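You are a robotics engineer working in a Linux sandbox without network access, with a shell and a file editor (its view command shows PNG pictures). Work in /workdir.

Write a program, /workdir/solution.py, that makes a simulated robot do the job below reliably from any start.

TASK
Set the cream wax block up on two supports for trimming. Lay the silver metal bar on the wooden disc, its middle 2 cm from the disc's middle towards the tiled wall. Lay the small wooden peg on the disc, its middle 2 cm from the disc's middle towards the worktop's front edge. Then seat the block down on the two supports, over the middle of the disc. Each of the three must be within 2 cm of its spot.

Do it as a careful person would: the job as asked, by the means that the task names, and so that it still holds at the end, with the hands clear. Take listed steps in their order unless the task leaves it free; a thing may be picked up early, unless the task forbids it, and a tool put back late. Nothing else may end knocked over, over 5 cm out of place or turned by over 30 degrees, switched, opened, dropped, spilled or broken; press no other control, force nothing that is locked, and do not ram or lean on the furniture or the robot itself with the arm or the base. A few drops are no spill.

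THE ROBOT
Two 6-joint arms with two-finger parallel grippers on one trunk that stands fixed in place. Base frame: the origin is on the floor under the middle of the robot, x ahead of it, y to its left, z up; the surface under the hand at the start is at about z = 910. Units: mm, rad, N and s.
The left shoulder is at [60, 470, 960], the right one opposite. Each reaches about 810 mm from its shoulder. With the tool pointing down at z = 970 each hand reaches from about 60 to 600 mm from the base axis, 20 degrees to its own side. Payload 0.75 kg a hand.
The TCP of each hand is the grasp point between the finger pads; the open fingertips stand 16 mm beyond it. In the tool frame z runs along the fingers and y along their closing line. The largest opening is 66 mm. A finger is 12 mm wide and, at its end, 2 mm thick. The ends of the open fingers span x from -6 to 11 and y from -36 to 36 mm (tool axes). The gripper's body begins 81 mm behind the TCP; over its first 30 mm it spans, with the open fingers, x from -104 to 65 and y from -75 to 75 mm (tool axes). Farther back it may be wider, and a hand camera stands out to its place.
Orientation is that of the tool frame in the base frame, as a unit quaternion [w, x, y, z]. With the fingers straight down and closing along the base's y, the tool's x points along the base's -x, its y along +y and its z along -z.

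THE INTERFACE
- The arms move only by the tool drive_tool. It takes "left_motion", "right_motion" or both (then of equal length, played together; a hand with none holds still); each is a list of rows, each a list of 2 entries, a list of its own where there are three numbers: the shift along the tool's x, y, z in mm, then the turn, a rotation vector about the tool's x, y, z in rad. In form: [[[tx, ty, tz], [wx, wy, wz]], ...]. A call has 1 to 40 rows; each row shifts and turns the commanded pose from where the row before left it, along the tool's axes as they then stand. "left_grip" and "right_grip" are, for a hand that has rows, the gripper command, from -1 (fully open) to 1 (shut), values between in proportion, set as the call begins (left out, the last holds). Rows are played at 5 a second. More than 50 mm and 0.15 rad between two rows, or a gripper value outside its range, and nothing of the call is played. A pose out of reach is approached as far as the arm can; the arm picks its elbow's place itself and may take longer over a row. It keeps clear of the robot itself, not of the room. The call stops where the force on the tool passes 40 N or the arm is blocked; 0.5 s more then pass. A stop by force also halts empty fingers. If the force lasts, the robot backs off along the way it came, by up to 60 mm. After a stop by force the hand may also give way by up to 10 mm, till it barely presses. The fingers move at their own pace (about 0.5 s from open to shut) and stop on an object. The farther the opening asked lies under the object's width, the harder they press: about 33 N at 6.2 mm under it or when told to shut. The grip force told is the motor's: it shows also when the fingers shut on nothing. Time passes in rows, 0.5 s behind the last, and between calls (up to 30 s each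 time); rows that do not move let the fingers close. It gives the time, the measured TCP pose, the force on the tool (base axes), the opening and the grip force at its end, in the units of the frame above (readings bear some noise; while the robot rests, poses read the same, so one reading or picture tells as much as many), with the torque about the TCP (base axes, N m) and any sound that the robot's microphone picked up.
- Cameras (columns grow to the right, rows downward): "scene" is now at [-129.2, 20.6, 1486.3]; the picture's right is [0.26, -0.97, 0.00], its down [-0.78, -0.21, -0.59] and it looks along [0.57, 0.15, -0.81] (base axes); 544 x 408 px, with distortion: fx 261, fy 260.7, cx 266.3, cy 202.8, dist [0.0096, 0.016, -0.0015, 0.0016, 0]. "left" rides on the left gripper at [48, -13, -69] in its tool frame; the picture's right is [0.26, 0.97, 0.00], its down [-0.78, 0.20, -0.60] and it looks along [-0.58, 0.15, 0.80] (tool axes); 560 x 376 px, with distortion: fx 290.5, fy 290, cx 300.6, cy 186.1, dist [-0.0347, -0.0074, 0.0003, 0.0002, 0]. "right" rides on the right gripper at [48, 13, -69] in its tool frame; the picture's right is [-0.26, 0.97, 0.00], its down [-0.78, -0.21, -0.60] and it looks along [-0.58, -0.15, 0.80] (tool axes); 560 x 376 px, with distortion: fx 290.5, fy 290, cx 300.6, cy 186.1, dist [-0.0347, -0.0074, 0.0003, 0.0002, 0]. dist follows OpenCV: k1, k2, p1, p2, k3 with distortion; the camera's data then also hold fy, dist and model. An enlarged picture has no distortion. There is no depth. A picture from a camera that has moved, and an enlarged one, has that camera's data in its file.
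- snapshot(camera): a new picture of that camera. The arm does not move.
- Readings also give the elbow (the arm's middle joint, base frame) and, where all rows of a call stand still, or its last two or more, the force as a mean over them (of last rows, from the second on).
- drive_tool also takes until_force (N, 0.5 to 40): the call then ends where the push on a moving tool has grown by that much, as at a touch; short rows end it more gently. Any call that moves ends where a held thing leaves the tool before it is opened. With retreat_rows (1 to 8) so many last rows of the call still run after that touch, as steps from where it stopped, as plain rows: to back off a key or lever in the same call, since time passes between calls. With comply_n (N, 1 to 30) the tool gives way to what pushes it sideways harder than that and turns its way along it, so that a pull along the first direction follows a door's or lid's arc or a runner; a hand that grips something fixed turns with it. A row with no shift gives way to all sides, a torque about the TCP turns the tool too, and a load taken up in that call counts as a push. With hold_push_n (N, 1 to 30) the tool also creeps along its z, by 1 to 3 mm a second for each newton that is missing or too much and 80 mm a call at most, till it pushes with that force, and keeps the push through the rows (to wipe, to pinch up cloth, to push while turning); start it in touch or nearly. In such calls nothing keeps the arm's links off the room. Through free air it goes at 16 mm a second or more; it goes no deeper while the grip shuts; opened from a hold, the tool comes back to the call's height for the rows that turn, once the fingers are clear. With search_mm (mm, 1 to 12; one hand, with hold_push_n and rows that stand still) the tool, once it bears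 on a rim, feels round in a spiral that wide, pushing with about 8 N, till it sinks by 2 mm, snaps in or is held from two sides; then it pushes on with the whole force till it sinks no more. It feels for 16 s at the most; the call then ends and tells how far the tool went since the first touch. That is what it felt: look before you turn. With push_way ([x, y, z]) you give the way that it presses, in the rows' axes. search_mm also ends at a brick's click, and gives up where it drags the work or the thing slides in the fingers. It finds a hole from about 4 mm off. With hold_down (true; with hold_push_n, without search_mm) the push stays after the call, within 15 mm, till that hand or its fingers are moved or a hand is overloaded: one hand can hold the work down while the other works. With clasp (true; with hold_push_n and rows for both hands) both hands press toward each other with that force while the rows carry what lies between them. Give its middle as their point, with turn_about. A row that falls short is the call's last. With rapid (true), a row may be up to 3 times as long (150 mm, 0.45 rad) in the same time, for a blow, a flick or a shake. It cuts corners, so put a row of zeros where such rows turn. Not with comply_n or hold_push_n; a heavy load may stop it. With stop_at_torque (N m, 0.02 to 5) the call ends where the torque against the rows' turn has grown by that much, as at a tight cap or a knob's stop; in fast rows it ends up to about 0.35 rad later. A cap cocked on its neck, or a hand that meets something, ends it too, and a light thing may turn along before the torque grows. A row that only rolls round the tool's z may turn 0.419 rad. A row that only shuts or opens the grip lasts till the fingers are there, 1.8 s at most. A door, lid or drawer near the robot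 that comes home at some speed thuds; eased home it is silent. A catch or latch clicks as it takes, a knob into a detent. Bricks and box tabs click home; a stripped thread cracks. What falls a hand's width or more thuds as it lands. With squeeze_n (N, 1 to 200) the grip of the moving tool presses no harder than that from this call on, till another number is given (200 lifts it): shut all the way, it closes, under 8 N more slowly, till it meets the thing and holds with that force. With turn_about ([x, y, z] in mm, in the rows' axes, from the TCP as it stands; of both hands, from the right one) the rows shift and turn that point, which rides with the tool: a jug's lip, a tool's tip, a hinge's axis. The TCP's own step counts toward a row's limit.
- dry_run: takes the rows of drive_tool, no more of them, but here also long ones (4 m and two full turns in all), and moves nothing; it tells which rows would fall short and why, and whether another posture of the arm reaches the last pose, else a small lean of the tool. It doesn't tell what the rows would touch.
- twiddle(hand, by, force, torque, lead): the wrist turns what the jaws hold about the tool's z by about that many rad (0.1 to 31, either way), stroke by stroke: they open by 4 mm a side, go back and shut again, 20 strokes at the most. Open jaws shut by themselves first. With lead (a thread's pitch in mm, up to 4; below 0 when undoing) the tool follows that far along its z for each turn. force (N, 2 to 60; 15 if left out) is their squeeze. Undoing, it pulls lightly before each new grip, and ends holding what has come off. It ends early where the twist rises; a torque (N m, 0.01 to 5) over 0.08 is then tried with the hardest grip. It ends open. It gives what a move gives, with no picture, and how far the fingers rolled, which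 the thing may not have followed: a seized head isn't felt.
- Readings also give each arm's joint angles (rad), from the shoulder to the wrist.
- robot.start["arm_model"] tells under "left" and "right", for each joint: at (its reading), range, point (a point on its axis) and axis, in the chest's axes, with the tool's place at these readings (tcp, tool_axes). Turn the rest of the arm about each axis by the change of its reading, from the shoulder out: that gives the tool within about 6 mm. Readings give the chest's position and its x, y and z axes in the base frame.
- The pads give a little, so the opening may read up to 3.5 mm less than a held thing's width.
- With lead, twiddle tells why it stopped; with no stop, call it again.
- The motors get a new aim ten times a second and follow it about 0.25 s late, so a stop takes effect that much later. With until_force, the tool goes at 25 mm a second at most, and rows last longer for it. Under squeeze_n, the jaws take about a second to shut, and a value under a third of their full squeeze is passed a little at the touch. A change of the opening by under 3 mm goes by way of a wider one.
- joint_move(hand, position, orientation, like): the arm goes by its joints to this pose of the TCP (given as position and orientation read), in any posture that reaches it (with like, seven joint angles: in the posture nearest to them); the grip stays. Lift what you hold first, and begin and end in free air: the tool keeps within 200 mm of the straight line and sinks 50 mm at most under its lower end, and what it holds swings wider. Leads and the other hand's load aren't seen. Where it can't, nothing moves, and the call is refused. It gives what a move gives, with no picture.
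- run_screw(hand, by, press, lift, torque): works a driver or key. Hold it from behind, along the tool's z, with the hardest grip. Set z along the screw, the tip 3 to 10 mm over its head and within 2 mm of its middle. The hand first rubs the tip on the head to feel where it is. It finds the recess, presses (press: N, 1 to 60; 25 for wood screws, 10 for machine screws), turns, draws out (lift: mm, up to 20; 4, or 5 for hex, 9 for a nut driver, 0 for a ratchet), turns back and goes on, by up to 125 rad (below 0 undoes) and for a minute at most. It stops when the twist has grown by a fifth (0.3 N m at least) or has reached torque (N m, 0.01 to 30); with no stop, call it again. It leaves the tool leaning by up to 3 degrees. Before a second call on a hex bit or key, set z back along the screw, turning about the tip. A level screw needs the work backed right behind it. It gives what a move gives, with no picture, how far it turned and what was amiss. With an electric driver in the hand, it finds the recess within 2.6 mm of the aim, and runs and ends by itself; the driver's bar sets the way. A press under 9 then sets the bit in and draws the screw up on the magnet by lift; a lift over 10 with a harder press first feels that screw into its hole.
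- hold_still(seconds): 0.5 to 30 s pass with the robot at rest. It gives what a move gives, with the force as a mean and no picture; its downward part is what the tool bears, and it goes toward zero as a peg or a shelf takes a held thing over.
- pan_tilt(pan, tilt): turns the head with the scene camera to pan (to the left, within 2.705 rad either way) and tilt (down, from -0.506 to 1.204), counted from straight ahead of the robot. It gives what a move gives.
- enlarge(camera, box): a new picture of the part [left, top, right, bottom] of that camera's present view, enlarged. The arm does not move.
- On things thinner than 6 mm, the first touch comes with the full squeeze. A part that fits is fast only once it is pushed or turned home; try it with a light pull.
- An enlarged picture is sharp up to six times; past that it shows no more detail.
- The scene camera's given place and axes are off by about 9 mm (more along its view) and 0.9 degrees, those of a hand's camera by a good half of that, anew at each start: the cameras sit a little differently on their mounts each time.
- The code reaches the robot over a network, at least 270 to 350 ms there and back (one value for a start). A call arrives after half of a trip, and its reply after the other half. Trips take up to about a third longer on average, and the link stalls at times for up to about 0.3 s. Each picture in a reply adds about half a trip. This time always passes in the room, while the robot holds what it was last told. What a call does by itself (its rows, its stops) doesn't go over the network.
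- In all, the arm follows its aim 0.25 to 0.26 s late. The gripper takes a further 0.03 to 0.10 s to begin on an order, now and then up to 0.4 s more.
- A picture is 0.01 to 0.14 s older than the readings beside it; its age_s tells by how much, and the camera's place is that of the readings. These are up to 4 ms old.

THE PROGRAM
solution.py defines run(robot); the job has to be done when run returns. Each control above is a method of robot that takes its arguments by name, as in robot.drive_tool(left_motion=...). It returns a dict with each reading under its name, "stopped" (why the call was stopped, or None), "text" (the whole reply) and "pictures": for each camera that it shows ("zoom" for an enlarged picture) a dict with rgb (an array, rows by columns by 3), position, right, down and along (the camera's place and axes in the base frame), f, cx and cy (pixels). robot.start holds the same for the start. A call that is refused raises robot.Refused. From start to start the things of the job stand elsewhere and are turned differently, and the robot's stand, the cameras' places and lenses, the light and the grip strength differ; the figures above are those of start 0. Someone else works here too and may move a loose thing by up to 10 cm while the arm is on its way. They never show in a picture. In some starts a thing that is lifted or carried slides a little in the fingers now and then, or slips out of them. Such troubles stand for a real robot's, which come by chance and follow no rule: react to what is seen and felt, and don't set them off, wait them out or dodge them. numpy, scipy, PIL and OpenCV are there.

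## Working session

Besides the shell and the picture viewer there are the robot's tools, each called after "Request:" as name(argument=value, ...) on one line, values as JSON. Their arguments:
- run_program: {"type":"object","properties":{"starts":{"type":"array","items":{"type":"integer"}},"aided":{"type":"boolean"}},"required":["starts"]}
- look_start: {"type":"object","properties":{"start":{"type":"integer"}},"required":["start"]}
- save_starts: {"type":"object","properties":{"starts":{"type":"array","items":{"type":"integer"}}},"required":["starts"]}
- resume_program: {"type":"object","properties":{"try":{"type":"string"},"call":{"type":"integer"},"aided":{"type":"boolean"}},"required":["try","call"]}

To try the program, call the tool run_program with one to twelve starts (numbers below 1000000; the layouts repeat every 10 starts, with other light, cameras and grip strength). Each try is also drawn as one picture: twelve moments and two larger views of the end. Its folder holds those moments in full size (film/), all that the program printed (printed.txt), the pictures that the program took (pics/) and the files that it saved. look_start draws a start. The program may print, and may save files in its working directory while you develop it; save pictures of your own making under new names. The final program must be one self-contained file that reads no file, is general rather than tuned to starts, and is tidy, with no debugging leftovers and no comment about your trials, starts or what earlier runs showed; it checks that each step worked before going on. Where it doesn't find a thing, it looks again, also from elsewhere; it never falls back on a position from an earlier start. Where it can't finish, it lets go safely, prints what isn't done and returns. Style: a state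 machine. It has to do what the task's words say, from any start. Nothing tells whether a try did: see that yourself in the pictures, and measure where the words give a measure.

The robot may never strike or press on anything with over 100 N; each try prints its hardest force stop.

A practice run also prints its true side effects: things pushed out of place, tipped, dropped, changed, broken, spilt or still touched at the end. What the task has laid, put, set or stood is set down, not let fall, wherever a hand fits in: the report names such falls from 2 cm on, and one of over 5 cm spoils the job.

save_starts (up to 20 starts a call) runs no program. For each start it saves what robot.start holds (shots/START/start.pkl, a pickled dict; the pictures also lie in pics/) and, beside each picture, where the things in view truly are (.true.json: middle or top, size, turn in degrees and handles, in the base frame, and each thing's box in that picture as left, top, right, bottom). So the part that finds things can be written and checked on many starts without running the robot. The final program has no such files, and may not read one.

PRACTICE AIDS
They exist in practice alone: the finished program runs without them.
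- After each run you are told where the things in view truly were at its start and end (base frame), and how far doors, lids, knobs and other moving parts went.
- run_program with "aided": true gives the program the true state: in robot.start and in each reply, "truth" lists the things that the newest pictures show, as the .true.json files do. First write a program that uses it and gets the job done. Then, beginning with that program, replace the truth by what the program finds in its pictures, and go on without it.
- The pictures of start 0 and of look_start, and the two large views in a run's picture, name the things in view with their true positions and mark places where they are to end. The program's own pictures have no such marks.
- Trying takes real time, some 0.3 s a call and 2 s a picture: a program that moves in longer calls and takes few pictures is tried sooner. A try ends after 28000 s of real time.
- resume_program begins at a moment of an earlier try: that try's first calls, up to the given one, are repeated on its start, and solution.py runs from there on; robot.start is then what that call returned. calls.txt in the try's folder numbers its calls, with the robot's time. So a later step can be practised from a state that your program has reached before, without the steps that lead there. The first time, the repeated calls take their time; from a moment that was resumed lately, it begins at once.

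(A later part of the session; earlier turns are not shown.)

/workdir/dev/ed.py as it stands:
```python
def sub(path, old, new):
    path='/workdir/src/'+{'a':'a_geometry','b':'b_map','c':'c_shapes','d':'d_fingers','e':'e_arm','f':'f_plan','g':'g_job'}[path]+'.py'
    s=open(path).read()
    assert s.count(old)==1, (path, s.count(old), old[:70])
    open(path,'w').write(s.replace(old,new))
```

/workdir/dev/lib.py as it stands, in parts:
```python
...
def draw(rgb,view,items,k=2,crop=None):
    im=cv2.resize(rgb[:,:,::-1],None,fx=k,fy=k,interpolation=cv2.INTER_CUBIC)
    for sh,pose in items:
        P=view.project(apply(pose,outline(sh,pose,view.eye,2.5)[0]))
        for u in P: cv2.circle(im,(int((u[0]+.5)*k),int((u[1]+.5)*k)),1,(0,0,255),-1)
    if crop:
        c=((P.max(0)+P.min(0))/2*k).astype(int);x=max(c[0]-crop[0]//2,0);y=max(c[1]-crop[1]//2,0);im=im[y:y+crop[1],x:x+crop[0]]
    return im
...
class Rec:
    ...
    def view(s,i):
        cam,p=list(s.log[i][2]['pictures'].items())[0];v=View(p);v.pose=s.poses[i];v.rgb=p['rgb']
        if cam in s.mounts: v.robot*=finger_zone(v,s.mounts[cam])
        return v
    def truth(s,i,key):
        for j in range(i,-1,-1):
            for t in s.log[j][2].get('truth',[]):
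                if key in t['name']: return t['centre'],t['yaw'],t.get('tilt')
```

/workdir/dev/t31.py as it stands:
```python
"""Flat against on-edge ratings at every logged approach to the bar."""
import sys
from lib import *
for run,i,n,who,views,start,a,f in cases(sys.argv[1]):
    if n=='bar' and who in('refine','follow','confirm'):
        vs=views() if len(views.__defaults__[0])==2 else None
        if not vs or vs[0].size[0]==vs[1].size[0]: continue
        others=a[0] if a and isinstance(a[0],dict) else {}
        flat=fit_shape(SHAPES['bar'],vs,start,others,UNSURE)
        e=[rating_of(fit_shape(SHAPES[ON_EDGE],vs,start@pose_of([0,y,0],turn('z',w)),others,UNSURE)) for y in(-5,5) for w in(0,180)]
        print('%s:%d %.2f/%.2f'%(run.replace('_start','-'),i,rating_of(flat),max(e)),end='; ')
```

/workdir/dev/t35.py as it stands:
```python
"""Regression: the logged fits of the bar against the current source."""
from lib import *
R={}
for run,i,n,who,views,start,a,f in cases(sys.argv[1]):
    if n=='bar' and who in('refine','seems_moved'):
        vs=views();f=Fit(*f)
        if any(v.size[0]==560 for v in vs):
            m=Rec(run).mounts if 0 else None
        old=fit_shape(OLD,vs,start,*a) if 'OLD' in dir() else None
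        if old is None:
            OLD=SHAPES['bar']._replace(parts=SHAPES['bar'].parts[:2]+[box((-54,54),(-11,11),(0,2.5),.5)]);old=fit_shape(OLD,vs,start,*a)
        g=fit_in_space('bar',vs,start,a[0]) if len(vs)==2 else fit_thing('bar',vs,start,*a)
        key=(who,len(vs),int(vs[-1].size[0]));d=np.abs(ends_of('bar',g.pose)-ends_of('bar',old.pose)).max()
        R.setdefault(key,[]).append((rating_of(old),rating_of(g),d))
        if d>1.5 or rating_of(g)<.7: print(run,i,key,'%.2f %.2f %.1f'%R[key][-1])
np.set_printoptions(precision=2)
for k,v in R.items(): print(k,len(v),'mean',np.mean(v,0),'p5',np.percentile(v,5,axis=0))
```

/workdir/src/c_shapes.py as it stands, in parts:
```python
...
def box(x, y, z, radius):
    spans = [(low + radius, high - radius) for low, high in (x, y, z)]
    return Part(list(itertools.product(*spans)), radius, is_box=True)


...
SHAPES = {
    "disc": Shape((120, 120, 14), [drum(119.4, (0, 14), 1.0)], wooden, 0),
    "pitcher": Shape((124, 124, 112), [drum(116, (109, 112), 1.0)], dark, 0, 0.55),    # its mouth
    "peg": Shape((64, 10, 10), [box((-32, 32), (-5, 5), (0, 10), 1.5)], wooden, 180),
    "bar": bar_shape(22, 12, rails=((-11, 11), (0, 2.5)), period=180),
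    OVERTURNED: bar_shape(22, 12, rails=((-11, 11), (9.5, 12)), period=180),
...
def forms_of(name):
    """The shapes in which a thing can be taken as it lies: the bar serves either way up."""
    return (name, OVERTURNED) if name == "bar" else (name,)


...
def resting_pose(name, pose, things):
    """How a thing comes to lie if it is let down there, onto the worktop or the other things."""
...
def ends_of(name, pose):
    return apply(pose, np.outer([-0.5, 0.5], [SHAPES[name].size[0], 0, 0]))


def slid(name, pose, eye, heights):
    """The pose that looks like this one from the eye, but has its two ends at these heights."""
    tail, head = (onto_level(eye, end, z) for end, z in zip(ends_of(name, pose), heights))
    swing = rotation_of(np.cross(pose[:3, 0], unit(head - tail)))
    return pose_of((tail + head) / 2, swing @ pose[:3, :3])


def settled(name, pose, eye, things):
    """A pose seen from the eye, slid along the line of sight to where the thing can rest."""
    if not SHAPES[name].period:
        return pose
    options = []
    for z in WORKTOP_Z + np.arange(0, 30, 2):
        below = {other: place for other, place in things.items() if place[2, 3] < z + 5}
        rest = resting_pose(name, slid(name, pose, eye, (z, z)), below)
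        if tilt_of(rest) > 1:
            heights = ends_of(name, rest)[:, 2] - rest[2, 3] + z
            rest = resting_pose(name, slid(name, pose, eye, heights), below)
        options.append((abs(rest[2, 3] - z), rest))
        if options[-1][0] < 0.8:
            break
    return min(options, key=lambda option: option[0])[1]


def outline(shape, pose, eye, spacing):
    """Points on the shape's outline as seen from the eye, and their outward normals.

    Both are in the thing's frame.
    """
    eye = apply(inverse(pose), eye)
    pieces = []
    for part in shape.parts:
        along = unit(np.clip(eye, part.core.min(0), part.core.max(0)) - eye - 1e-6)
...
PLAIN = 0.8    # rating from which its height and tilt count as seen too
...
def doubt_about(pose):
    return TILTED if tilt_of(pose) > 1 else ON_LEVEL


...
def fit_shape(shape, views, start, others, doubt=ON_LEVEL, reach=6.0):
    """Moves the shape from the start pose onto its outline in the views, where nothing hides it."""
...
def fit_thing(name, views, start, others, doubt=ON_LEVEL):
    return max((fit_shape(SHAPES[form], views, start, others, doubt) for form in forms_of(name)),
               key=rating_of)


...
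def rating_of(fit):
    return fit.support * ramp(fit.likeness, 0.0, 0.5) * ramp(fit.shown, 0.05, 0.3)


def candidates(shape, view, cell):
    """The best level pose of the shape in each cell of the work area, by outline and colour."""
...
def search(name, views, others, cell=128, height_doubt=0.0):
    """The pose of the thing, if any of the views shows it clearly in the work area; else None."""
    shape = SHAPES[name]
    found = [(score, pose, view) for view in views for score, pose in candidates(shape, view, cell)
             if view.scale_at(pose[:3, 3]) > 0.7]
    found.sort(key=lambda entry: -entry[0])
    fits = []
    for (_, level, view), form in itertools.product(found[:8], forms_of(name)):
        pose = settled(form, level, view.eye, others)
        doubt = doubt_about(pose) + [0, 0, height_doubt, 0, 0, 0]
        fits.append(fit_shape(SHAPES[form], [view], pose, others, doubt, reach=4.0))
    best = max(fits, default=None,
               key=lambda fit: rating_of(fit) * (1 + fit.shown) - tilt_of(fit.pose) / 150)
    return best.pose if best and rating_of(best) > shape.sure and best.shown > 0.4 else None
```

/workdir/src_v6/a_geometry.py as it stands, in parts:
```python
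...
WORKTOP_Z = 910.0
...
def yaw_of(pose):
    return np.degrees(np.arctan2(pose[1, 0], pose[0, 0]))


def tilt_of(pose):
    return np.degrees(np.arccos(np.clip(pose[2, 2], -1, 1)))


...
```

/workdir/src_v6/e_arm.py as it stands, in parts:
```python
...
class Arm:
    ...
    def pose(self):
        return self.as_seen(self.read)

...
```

```bash
cd /workdir && PYTHONPATH=dev python3 - <<'E'
from ed import sub
sub('c','ends + [box((-33, 33), *rails, 0.5)]','ends + [box(*rails, 0.5)]')
sub('c','fill these spans of y and z','fill these spans of x, y and z')
sub('c','rails=((-11, 11), (0, 2.5))','rails=((-54, 54), (-11, 11), (0, 2.5))')
sub('c','rails=((-11, 11), (9.5, 12))','rails=((-33, 33), (-11, 11), (9.5, 12))')
sub('c','rails=((-6, -3.5), (0, 22))','rails=((-33, 33), (-6, -3.5), (0, 22))')
sub('c','''    return max((fit_shape(SHAPES[form], views, start, others, doubt) for form in forms_of(name)),
               key=rating_of)
''','''    """Fits a thing in its usual form or, where that is not plainly right, in its best one."""
    return max((fit_shape(SHAPES[form], views, start, others, doubt) for form in forms_of(name)),
               key=lambda fit: min(rating_of(fit), PLAIN))
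''')
sub('c','''# rating from which its height and tilt count as seen too''','''# rating from which the way it lies counts as seen too''')
sub('g','''fit = fit_thing(name, [view], pose, {**''','''fit = fit_shape(SHAPES[name], [view], pose, {**''')
E
cd dev; export OMP_NUM_THREADS=1 OPENBLAS_NUM_THREADS=1; (python3 t31.py '0*' | tr ';' '\n' | awk -F'[ /]' 'NF>2{d=$(NF-1)-$NF; if (d<0.12) print}' > /tmp/a.txt; python3 t33.py 013_start45 013_start48 013_start49 013_start43 >> /tmp/a.txt 2>&1 & python3 t35.py '0*' > /tmp/b.txt 2>&1;  python3 t33.py 021_start74 021_start70 021_start71 021_start77 >> /tmp/b.txt 2>&1; wait); cat /tmp/a.txt /tmp/b.txt| sed 's/\.0,/,/g; s/\.0\]/]/g; s/  */ /g'
```

```text
 011-41:138 0.08/0.11
013_start45 32 find 13s [('bar', '[484. -43. 910.] yaw -138 tilt 0', ([503, -44, 921], 42, 90))]
013_start48 33 find 5s [('bar', '[476. 32. 910.] yaw 157 tilt 0', ([464, 25, 916], 156, 0))]
013_start48 60 find 5s [('bar', '[533. 137. 924.] yaw 108 tilt 0', ([522, 130, 930], 107, 0))]
013_start48 98 find 4s [('peg', '[484. 137. 924.] yaw 114 tilt 0', ([475, 131, 929], -88, 90))]
013_start48 136 find 5s [('block', '[496. 186. 925.] yaw 132 tilt 21', ([483, 185, 938], 131, 21))]
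013_start48 142 approach 0s block [498.1 183.7 921.5] yaw 134 tilt 28 r 0.17 -> [498.1 183.7 921.5] yaw 134 tilt 28 r 0.17 ([508, 231, 924], 138, 0)
013_start48 146 find 8s [('peg', '[505. 123. 924.] yaw 93 tilt 0', ([495, 116, 929], -135, 90)), ('block', '[518. 237. 910.] yaw 138 tilt 0', ([508, 231, 924], 138, 0))]
013_start49 33 find 5s [('bar', '[485. 20. 924.] yaw 80 tilt 0', ([505, 27, 930], 81, 0))]
013_start49 74 find 3s [('peg', '[445. 13. 924.] yaw 84 tilt 0', ([465, 19, 929], 176, 0))]
013_start49 114 find 5s [('block', '[466. 70. 936.] yaw 112 tilt 3', ([485, 78, 950], 112, 4))]
013_start43 33 find 5s [('bar', '[471. 102. 924.] yaw 91 tilt 0', ([462, 115, 930], 92, 0))]
013_start43 71 find 3s [('peg', '[467. 54. 918.] yaw 66 tilt 20', ([460, 65, 923], 159, 15))]
013_start43 112 find 5s [('block', '[412. 210. 910.] yaw 137 tilt 0', ([398, 220, 931], 128, 11))]
011_start40 80 ('seems_moved', 1, 544) 0.78 0.97 1.6
011_start41 138 ('refine', 2, 560) 0.08 0.09 2.0
011_start41 202 ('refine', 1, 544) 0.55 0.55 0.0
011_start44 43 ('refine', 1, 560) 0.17 0.17 0.0
011_start44 101 ('seems_moved', 1, 544) 0.50 0.68 2.2
011_start45 70 ('seems_moved', 1, 544) 0.71 0.86 3.1
011_start46 72 ('seems_moved', 1, 544) 0.53 0.71 1.8
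('refine', 2, 560) 33 mean [0.9 0.9 0.06] p5 [0.86 0.86 0. ]
('refine', 1, 560) 32 mean [0.9 0.9 0. ] p5 [0.78 0.78 0. ]
('refine', 1, 544) 51 mean [0.97 0.97 0. ] p5 [0.93 0.93 0. ]
('seems_moved', 1, 544) 30 mean [0.86 0.9 0.36] p5 [0.54 0.74 0. ]
021_start74 50 find 5s [('bar', '[392. -15. 910.] yaw 89 tilt 0', ([396, -20, 916], 88, 0))]
021_start74 70 find 5s [('bar', '[549. 94. 922.] yaw 77 tilt 11', ([554, 85, 928], 79, 13))]
021_start74 110 find 4s [('peg', '[507. 122. 910.] yaw 97 tilt 0', ([514, 115, 915], -174, 0))]
021_start74 153 find 6s [('block', '[492. 182. 917.] yaw 133 tilt 9', ([498, 176, 931], 132, 9))]
021_start70 33 find 5s [('bar', '[563. 168. 924.] yaw 100 tilt 0', ([571, 163, 930], 100, 0))]
021_start70 74 find 3s [('peg', '[468. 189. 910.] yaw 94 tilt 0', ([475, 184, 915], -176, 0))]
021_start70 113 find 5s [('block', '[510. 292. 910.] yaw -0 tilt 0', ([519, 288, 924], 180, 0))]
021_start70 132 find 5s [('peg', '[556. 182. 924.] yaw 96 tilt 0', ([565, 181, 929], -174, 1)), ('block', None, ([546, 253, 935], 114, 18))]
021_start71 32 find 5s [('bar', '[625. 176. 919.] yaw 99 tilt 10', ([622, 176, 925], 98, 171))]
021_start71 38 approach 1s bar [609. 170.4 923.4] yaw 87 tilt 10 r 0.52 -> [609.1 170.7 925.8] yaw 86 tilt 18 r 0.58 ([622, 176, 925], 98, 171)
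021_start71 42 find 5s [('bar', '[625. 176. 919.] yaw 99 tilt 10', ([622, 176, 925], 98, 171))]
021_start71 48 approach 1s bar [608. 172.8 922.1] yaw 92 tilt 4 r 0.50 -> [608. 172.8 922.1] yaw 92 tilt 4 r 0.50 ([622, 176, 925], 98, 171)
021_start77 31 find 5s [('bar', '[ 463. -163. 910.] yaw 158 tilt 0', ([464, -168, 917], 158, 180))]
021_start77 49 find 5s [('bar', '[ 463. -163. 910.] yaw 158 tilt 0', ([464, -168, 917], 158, 180))]
021_start77 67 find 5s [('bar', '[ 463. -163. 910.] yaw 158 tilt 0', ([464, -168, 917], 158, 180))]
```

```bash
cd /workdir && PYTHONPATH=dev python3 - <<'E'
from ed import sub
s=open('src/c_shapes.py').read()
a=s.index('def settled(');b=s.index('def outline(')
s=s[:a]+'''def settled(name, pose, eye, things):
    """The poses along the eye's line of sight through this one in which the thing can rest."""
    if not SHAPES[name].period:
        return [pose]
    options = []
    for z in WORKTOP_Z + np.arange(0, 30, 2):
        below = {other: place for other, place in things.items() if place[2, 3] < z + 5}
        rest = resting_pose(name, slid(name, pose, eye, (z, z)), below)
        if tilt_of(rest) > 1:
            heights = ends_of(name, rest)[:, 2] - rest[2, 3] + z
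            rest = resting_pose(name, slid(name, pose, eye, heights), below)
        options.append((abs(rest[2, 3] - z), rest))
    least = min(gap for gap, _ in options)
    return [rest for gap, rest in options if gap <= max(least, 1.5)]


'''+s[b:]
open('src/c_shapes.py','w').write(s)
sub('c','''        pose = settled(form, level, view.eye, others)
        doubt = doubt_about(pose) + [0, 0, height_doubt, 0, 0, 0]
        fits.append(fit_shape(SHAPES[form], [view], pose, others, doubt, reach=4.0))
''','''        for pose in settled(form, level, view.eye, others):
            doubt = doubt_about(pose) + [0, 0, height_doubt, 0, 0, 0]
            fits.append(fit_shape(SHAPES[form], [view], pose, others, doubt, reach=4.0))
''')
E
cat > dev/t36.py <<'E'
from lib import *
def show(f): return '%s yaw %.0f pitch %.0f roll %.0f r %.2f sh %.2f'%(f.pose[:3,3].round(),yaw_of(f.pose),57*f.pose[2,0],57*f.pose[2,1],rating_of(f),f.shown)
ims=[]
for a in sys.argv[1:]:
    run,c,name=a.split(':');c=int(c)
    r=Rec(run);k=[k for k,s in enumerate(r.states) if s['call']==c][0];st=r.states[k];o={a:p for a,p in st['things'].items() if a!=name}
    print(a,r.truth(c+6,name),[(s['call'],s['state'],name in s['things'] and s['things'][name][:3,3].round()) for s in r.states[k+1:k+4]])
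    views=[r.view(c+i) for i in range(1,7)]
    found=sorted([(s,p,v) for v in views for s,p in candidates(SHAPES[name],v,128)],key=lambda e:-e[0])[:8]
    fs=[]
    for (s,p,v),form in itertools.product(found,forms_of(name)):
      for q in settled(form,p,v.eye,o):
        f=fit_shape(SHAPES[form],[v],q,o,doubt_about(q),4.0)
        fs.append((f,form,v,'%s %d -> %s %d'%(p[:2,3],yaw_of(p),q[:3,3].round(),tilt_of(q))))
    fs.sort(key=lambda x:-rating_of(x[0])*(1+x[0].shown))
    for f in fs[:4]:print('   ',f[3],show(f[0]))
    f,form,v,_=fs[0];ims.append(cv2.resize(draw(v.rgb,v,[(SHAPES[form],f.pose)],2,(480,360)),(400,300)))
cv2.imwrite('/workdir/pics/m.png',np.hstack(ims))
E
cd dev; python3 t36.py 021_start70:132:block 013_start43:112:block 013_start48:136:block | sed 's/array//g; s/\.0,/,/g; s/  */ /g'
```

```text
021_start70:132:block ([546, 253, 935.0], 114, 18) [(138, 'choose', ([542., 254., 920.])), (138, 'approach', ([542., 254., 920.])), (141, 'grasp', ([540., 254., 922.]))]
 [545. 260.] 115 -> [533. 256. 920.] 12 [537. 255. 920.] yaw 104 pitch -16 roll -4 r 0.61 sh 1.00
 [545. 260.] 115 -> [533. 256. 920.] 12 [536. 255. 920.] yaw 104 pitch -15 roll -3 r 0.58 sh 1.00
 [543. 260.] 115 -> [531. 256. 920.] 12 [533. 256. 920.] yaw 102 pitch -8 roll -8 r 0.53 sh 1.00
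 [575. 232.] 119 -> [551. 225. 931.] 22 [549. 225. 930.] yaw 90 pitch -20 roll -10 r 0.43 sh 0.84
013_start43:112:block ([398, 220, 931.0], 128, 11) [(118, 'choose', ([407., 204., 917.])), (118, 'approach', ([407., 204., 917.])), (121, 'grasp', ([408., 205., 917.]))]
 [413. 210.] 135 -> [411. 210. 910.] 0 [412. 210. 910.] yaw 137 pitch -0 roll 0 r 0.80 sh 1.00
 [415. 210.] 135 -> [409. 208. 917.] 10 [407. 204. 917.] yaw 128 pitch -10 roll 2 r 1.00 sh 0.59
 [413. 210.] 135 -> [411. 210. 910.] 0 [412. 209. 910.] yaw 137 pitch -0 roll 0 r 0.77 sh 1.00
 [425. 220.] 135 -> [425. 220. 910.] 0 [427. 220. 910.] yaw 132 pitch -0 roll -0 r 0.56 sh 1.00
013_start48:136:block ([483, 185, 938.0], 131, 21) [(142, 'choose', ([496., 186., 925.])), (142, 'approach', ([496., 186., 925.])), (146, 'find', ([496., 186., 925.]))]
 [513. 194.] 150 -> [498. 190. 924.] 20 [496. 186. 925.] yaw 132 pitch -20 roll 2 r 0.99 sh 1.00
 [513. 194.] 150 -> [498. 190. 924.] 20 [496. 186. 925.] yaw 132 pitch -21 roll 2 r 0.99 sh 1.00
 [513. 194.] 150 -> [498. 190. 924.] 20 [496. 186. 925.] yaw 132 pitch -21 roll 2 r 0.97 sh 1.00
 [515. 194.] 150 -> [499. 190. 924.] 20 [497. 186. 925.] yaw 132 pitch -20 roll 1 r 0.99 sh 0.95
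```

View /workdir/pics/m.png

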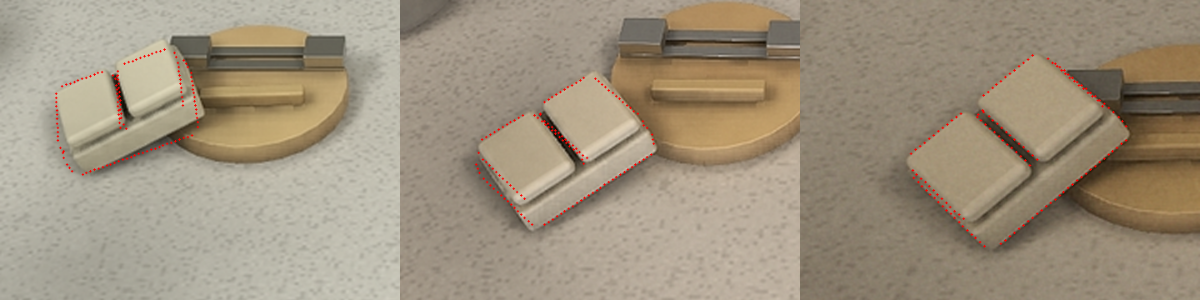

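```bash
cd /workdir; wc -l src/*.py; ls dev; ls runs | tail -30
```

```text
  177 src/a_geometry.py
  106 src/b_map.py
  428 src/c_shapes.py
   64 src/d_fingers.py
  239 src/e_arm.py
  238 src/f_plan.py
  514 src/g_job.py
 1766 total
appendix.py
base.py
brief.py
build.sh
cal.pkl
ed.py
exp_drop.py
exp_edge.py
exp_peg.py
kin0.py
layouts.py
lib.py
mont.py
mp.py
pegs.pkl
replay.py
rp.py
s41.pkl
same.py
same2.py
t1.py
t10.py
t11.py
t12.py
t13.py
t14.py
t15.py
t16.py
t17.py
t18.py
t19.py
t2.py
t20.py
t21.py
t22.py
t23.py
t24.py
t25.py
t3.py
t30.py
t31.py
t32.py
t33.py
t34.py
t35.py
t36.py
t4.py
t5.py
t6.py
t7.py
t8.py
t9.py
012_start57
012_start61
013_start43
013_start45
013_start48
013_start49
014_start70
014_start71
014_start72
014_start73
014_start74
014_start75
014_start76
014_start77
014_start78
014_start79
015_start76
016_start76
017_start76
018_start76
019_start70
019_start73
019_start78
020_start45
021_start70
021_start71
021_start72
021_start74
021_start76
021_start77
```

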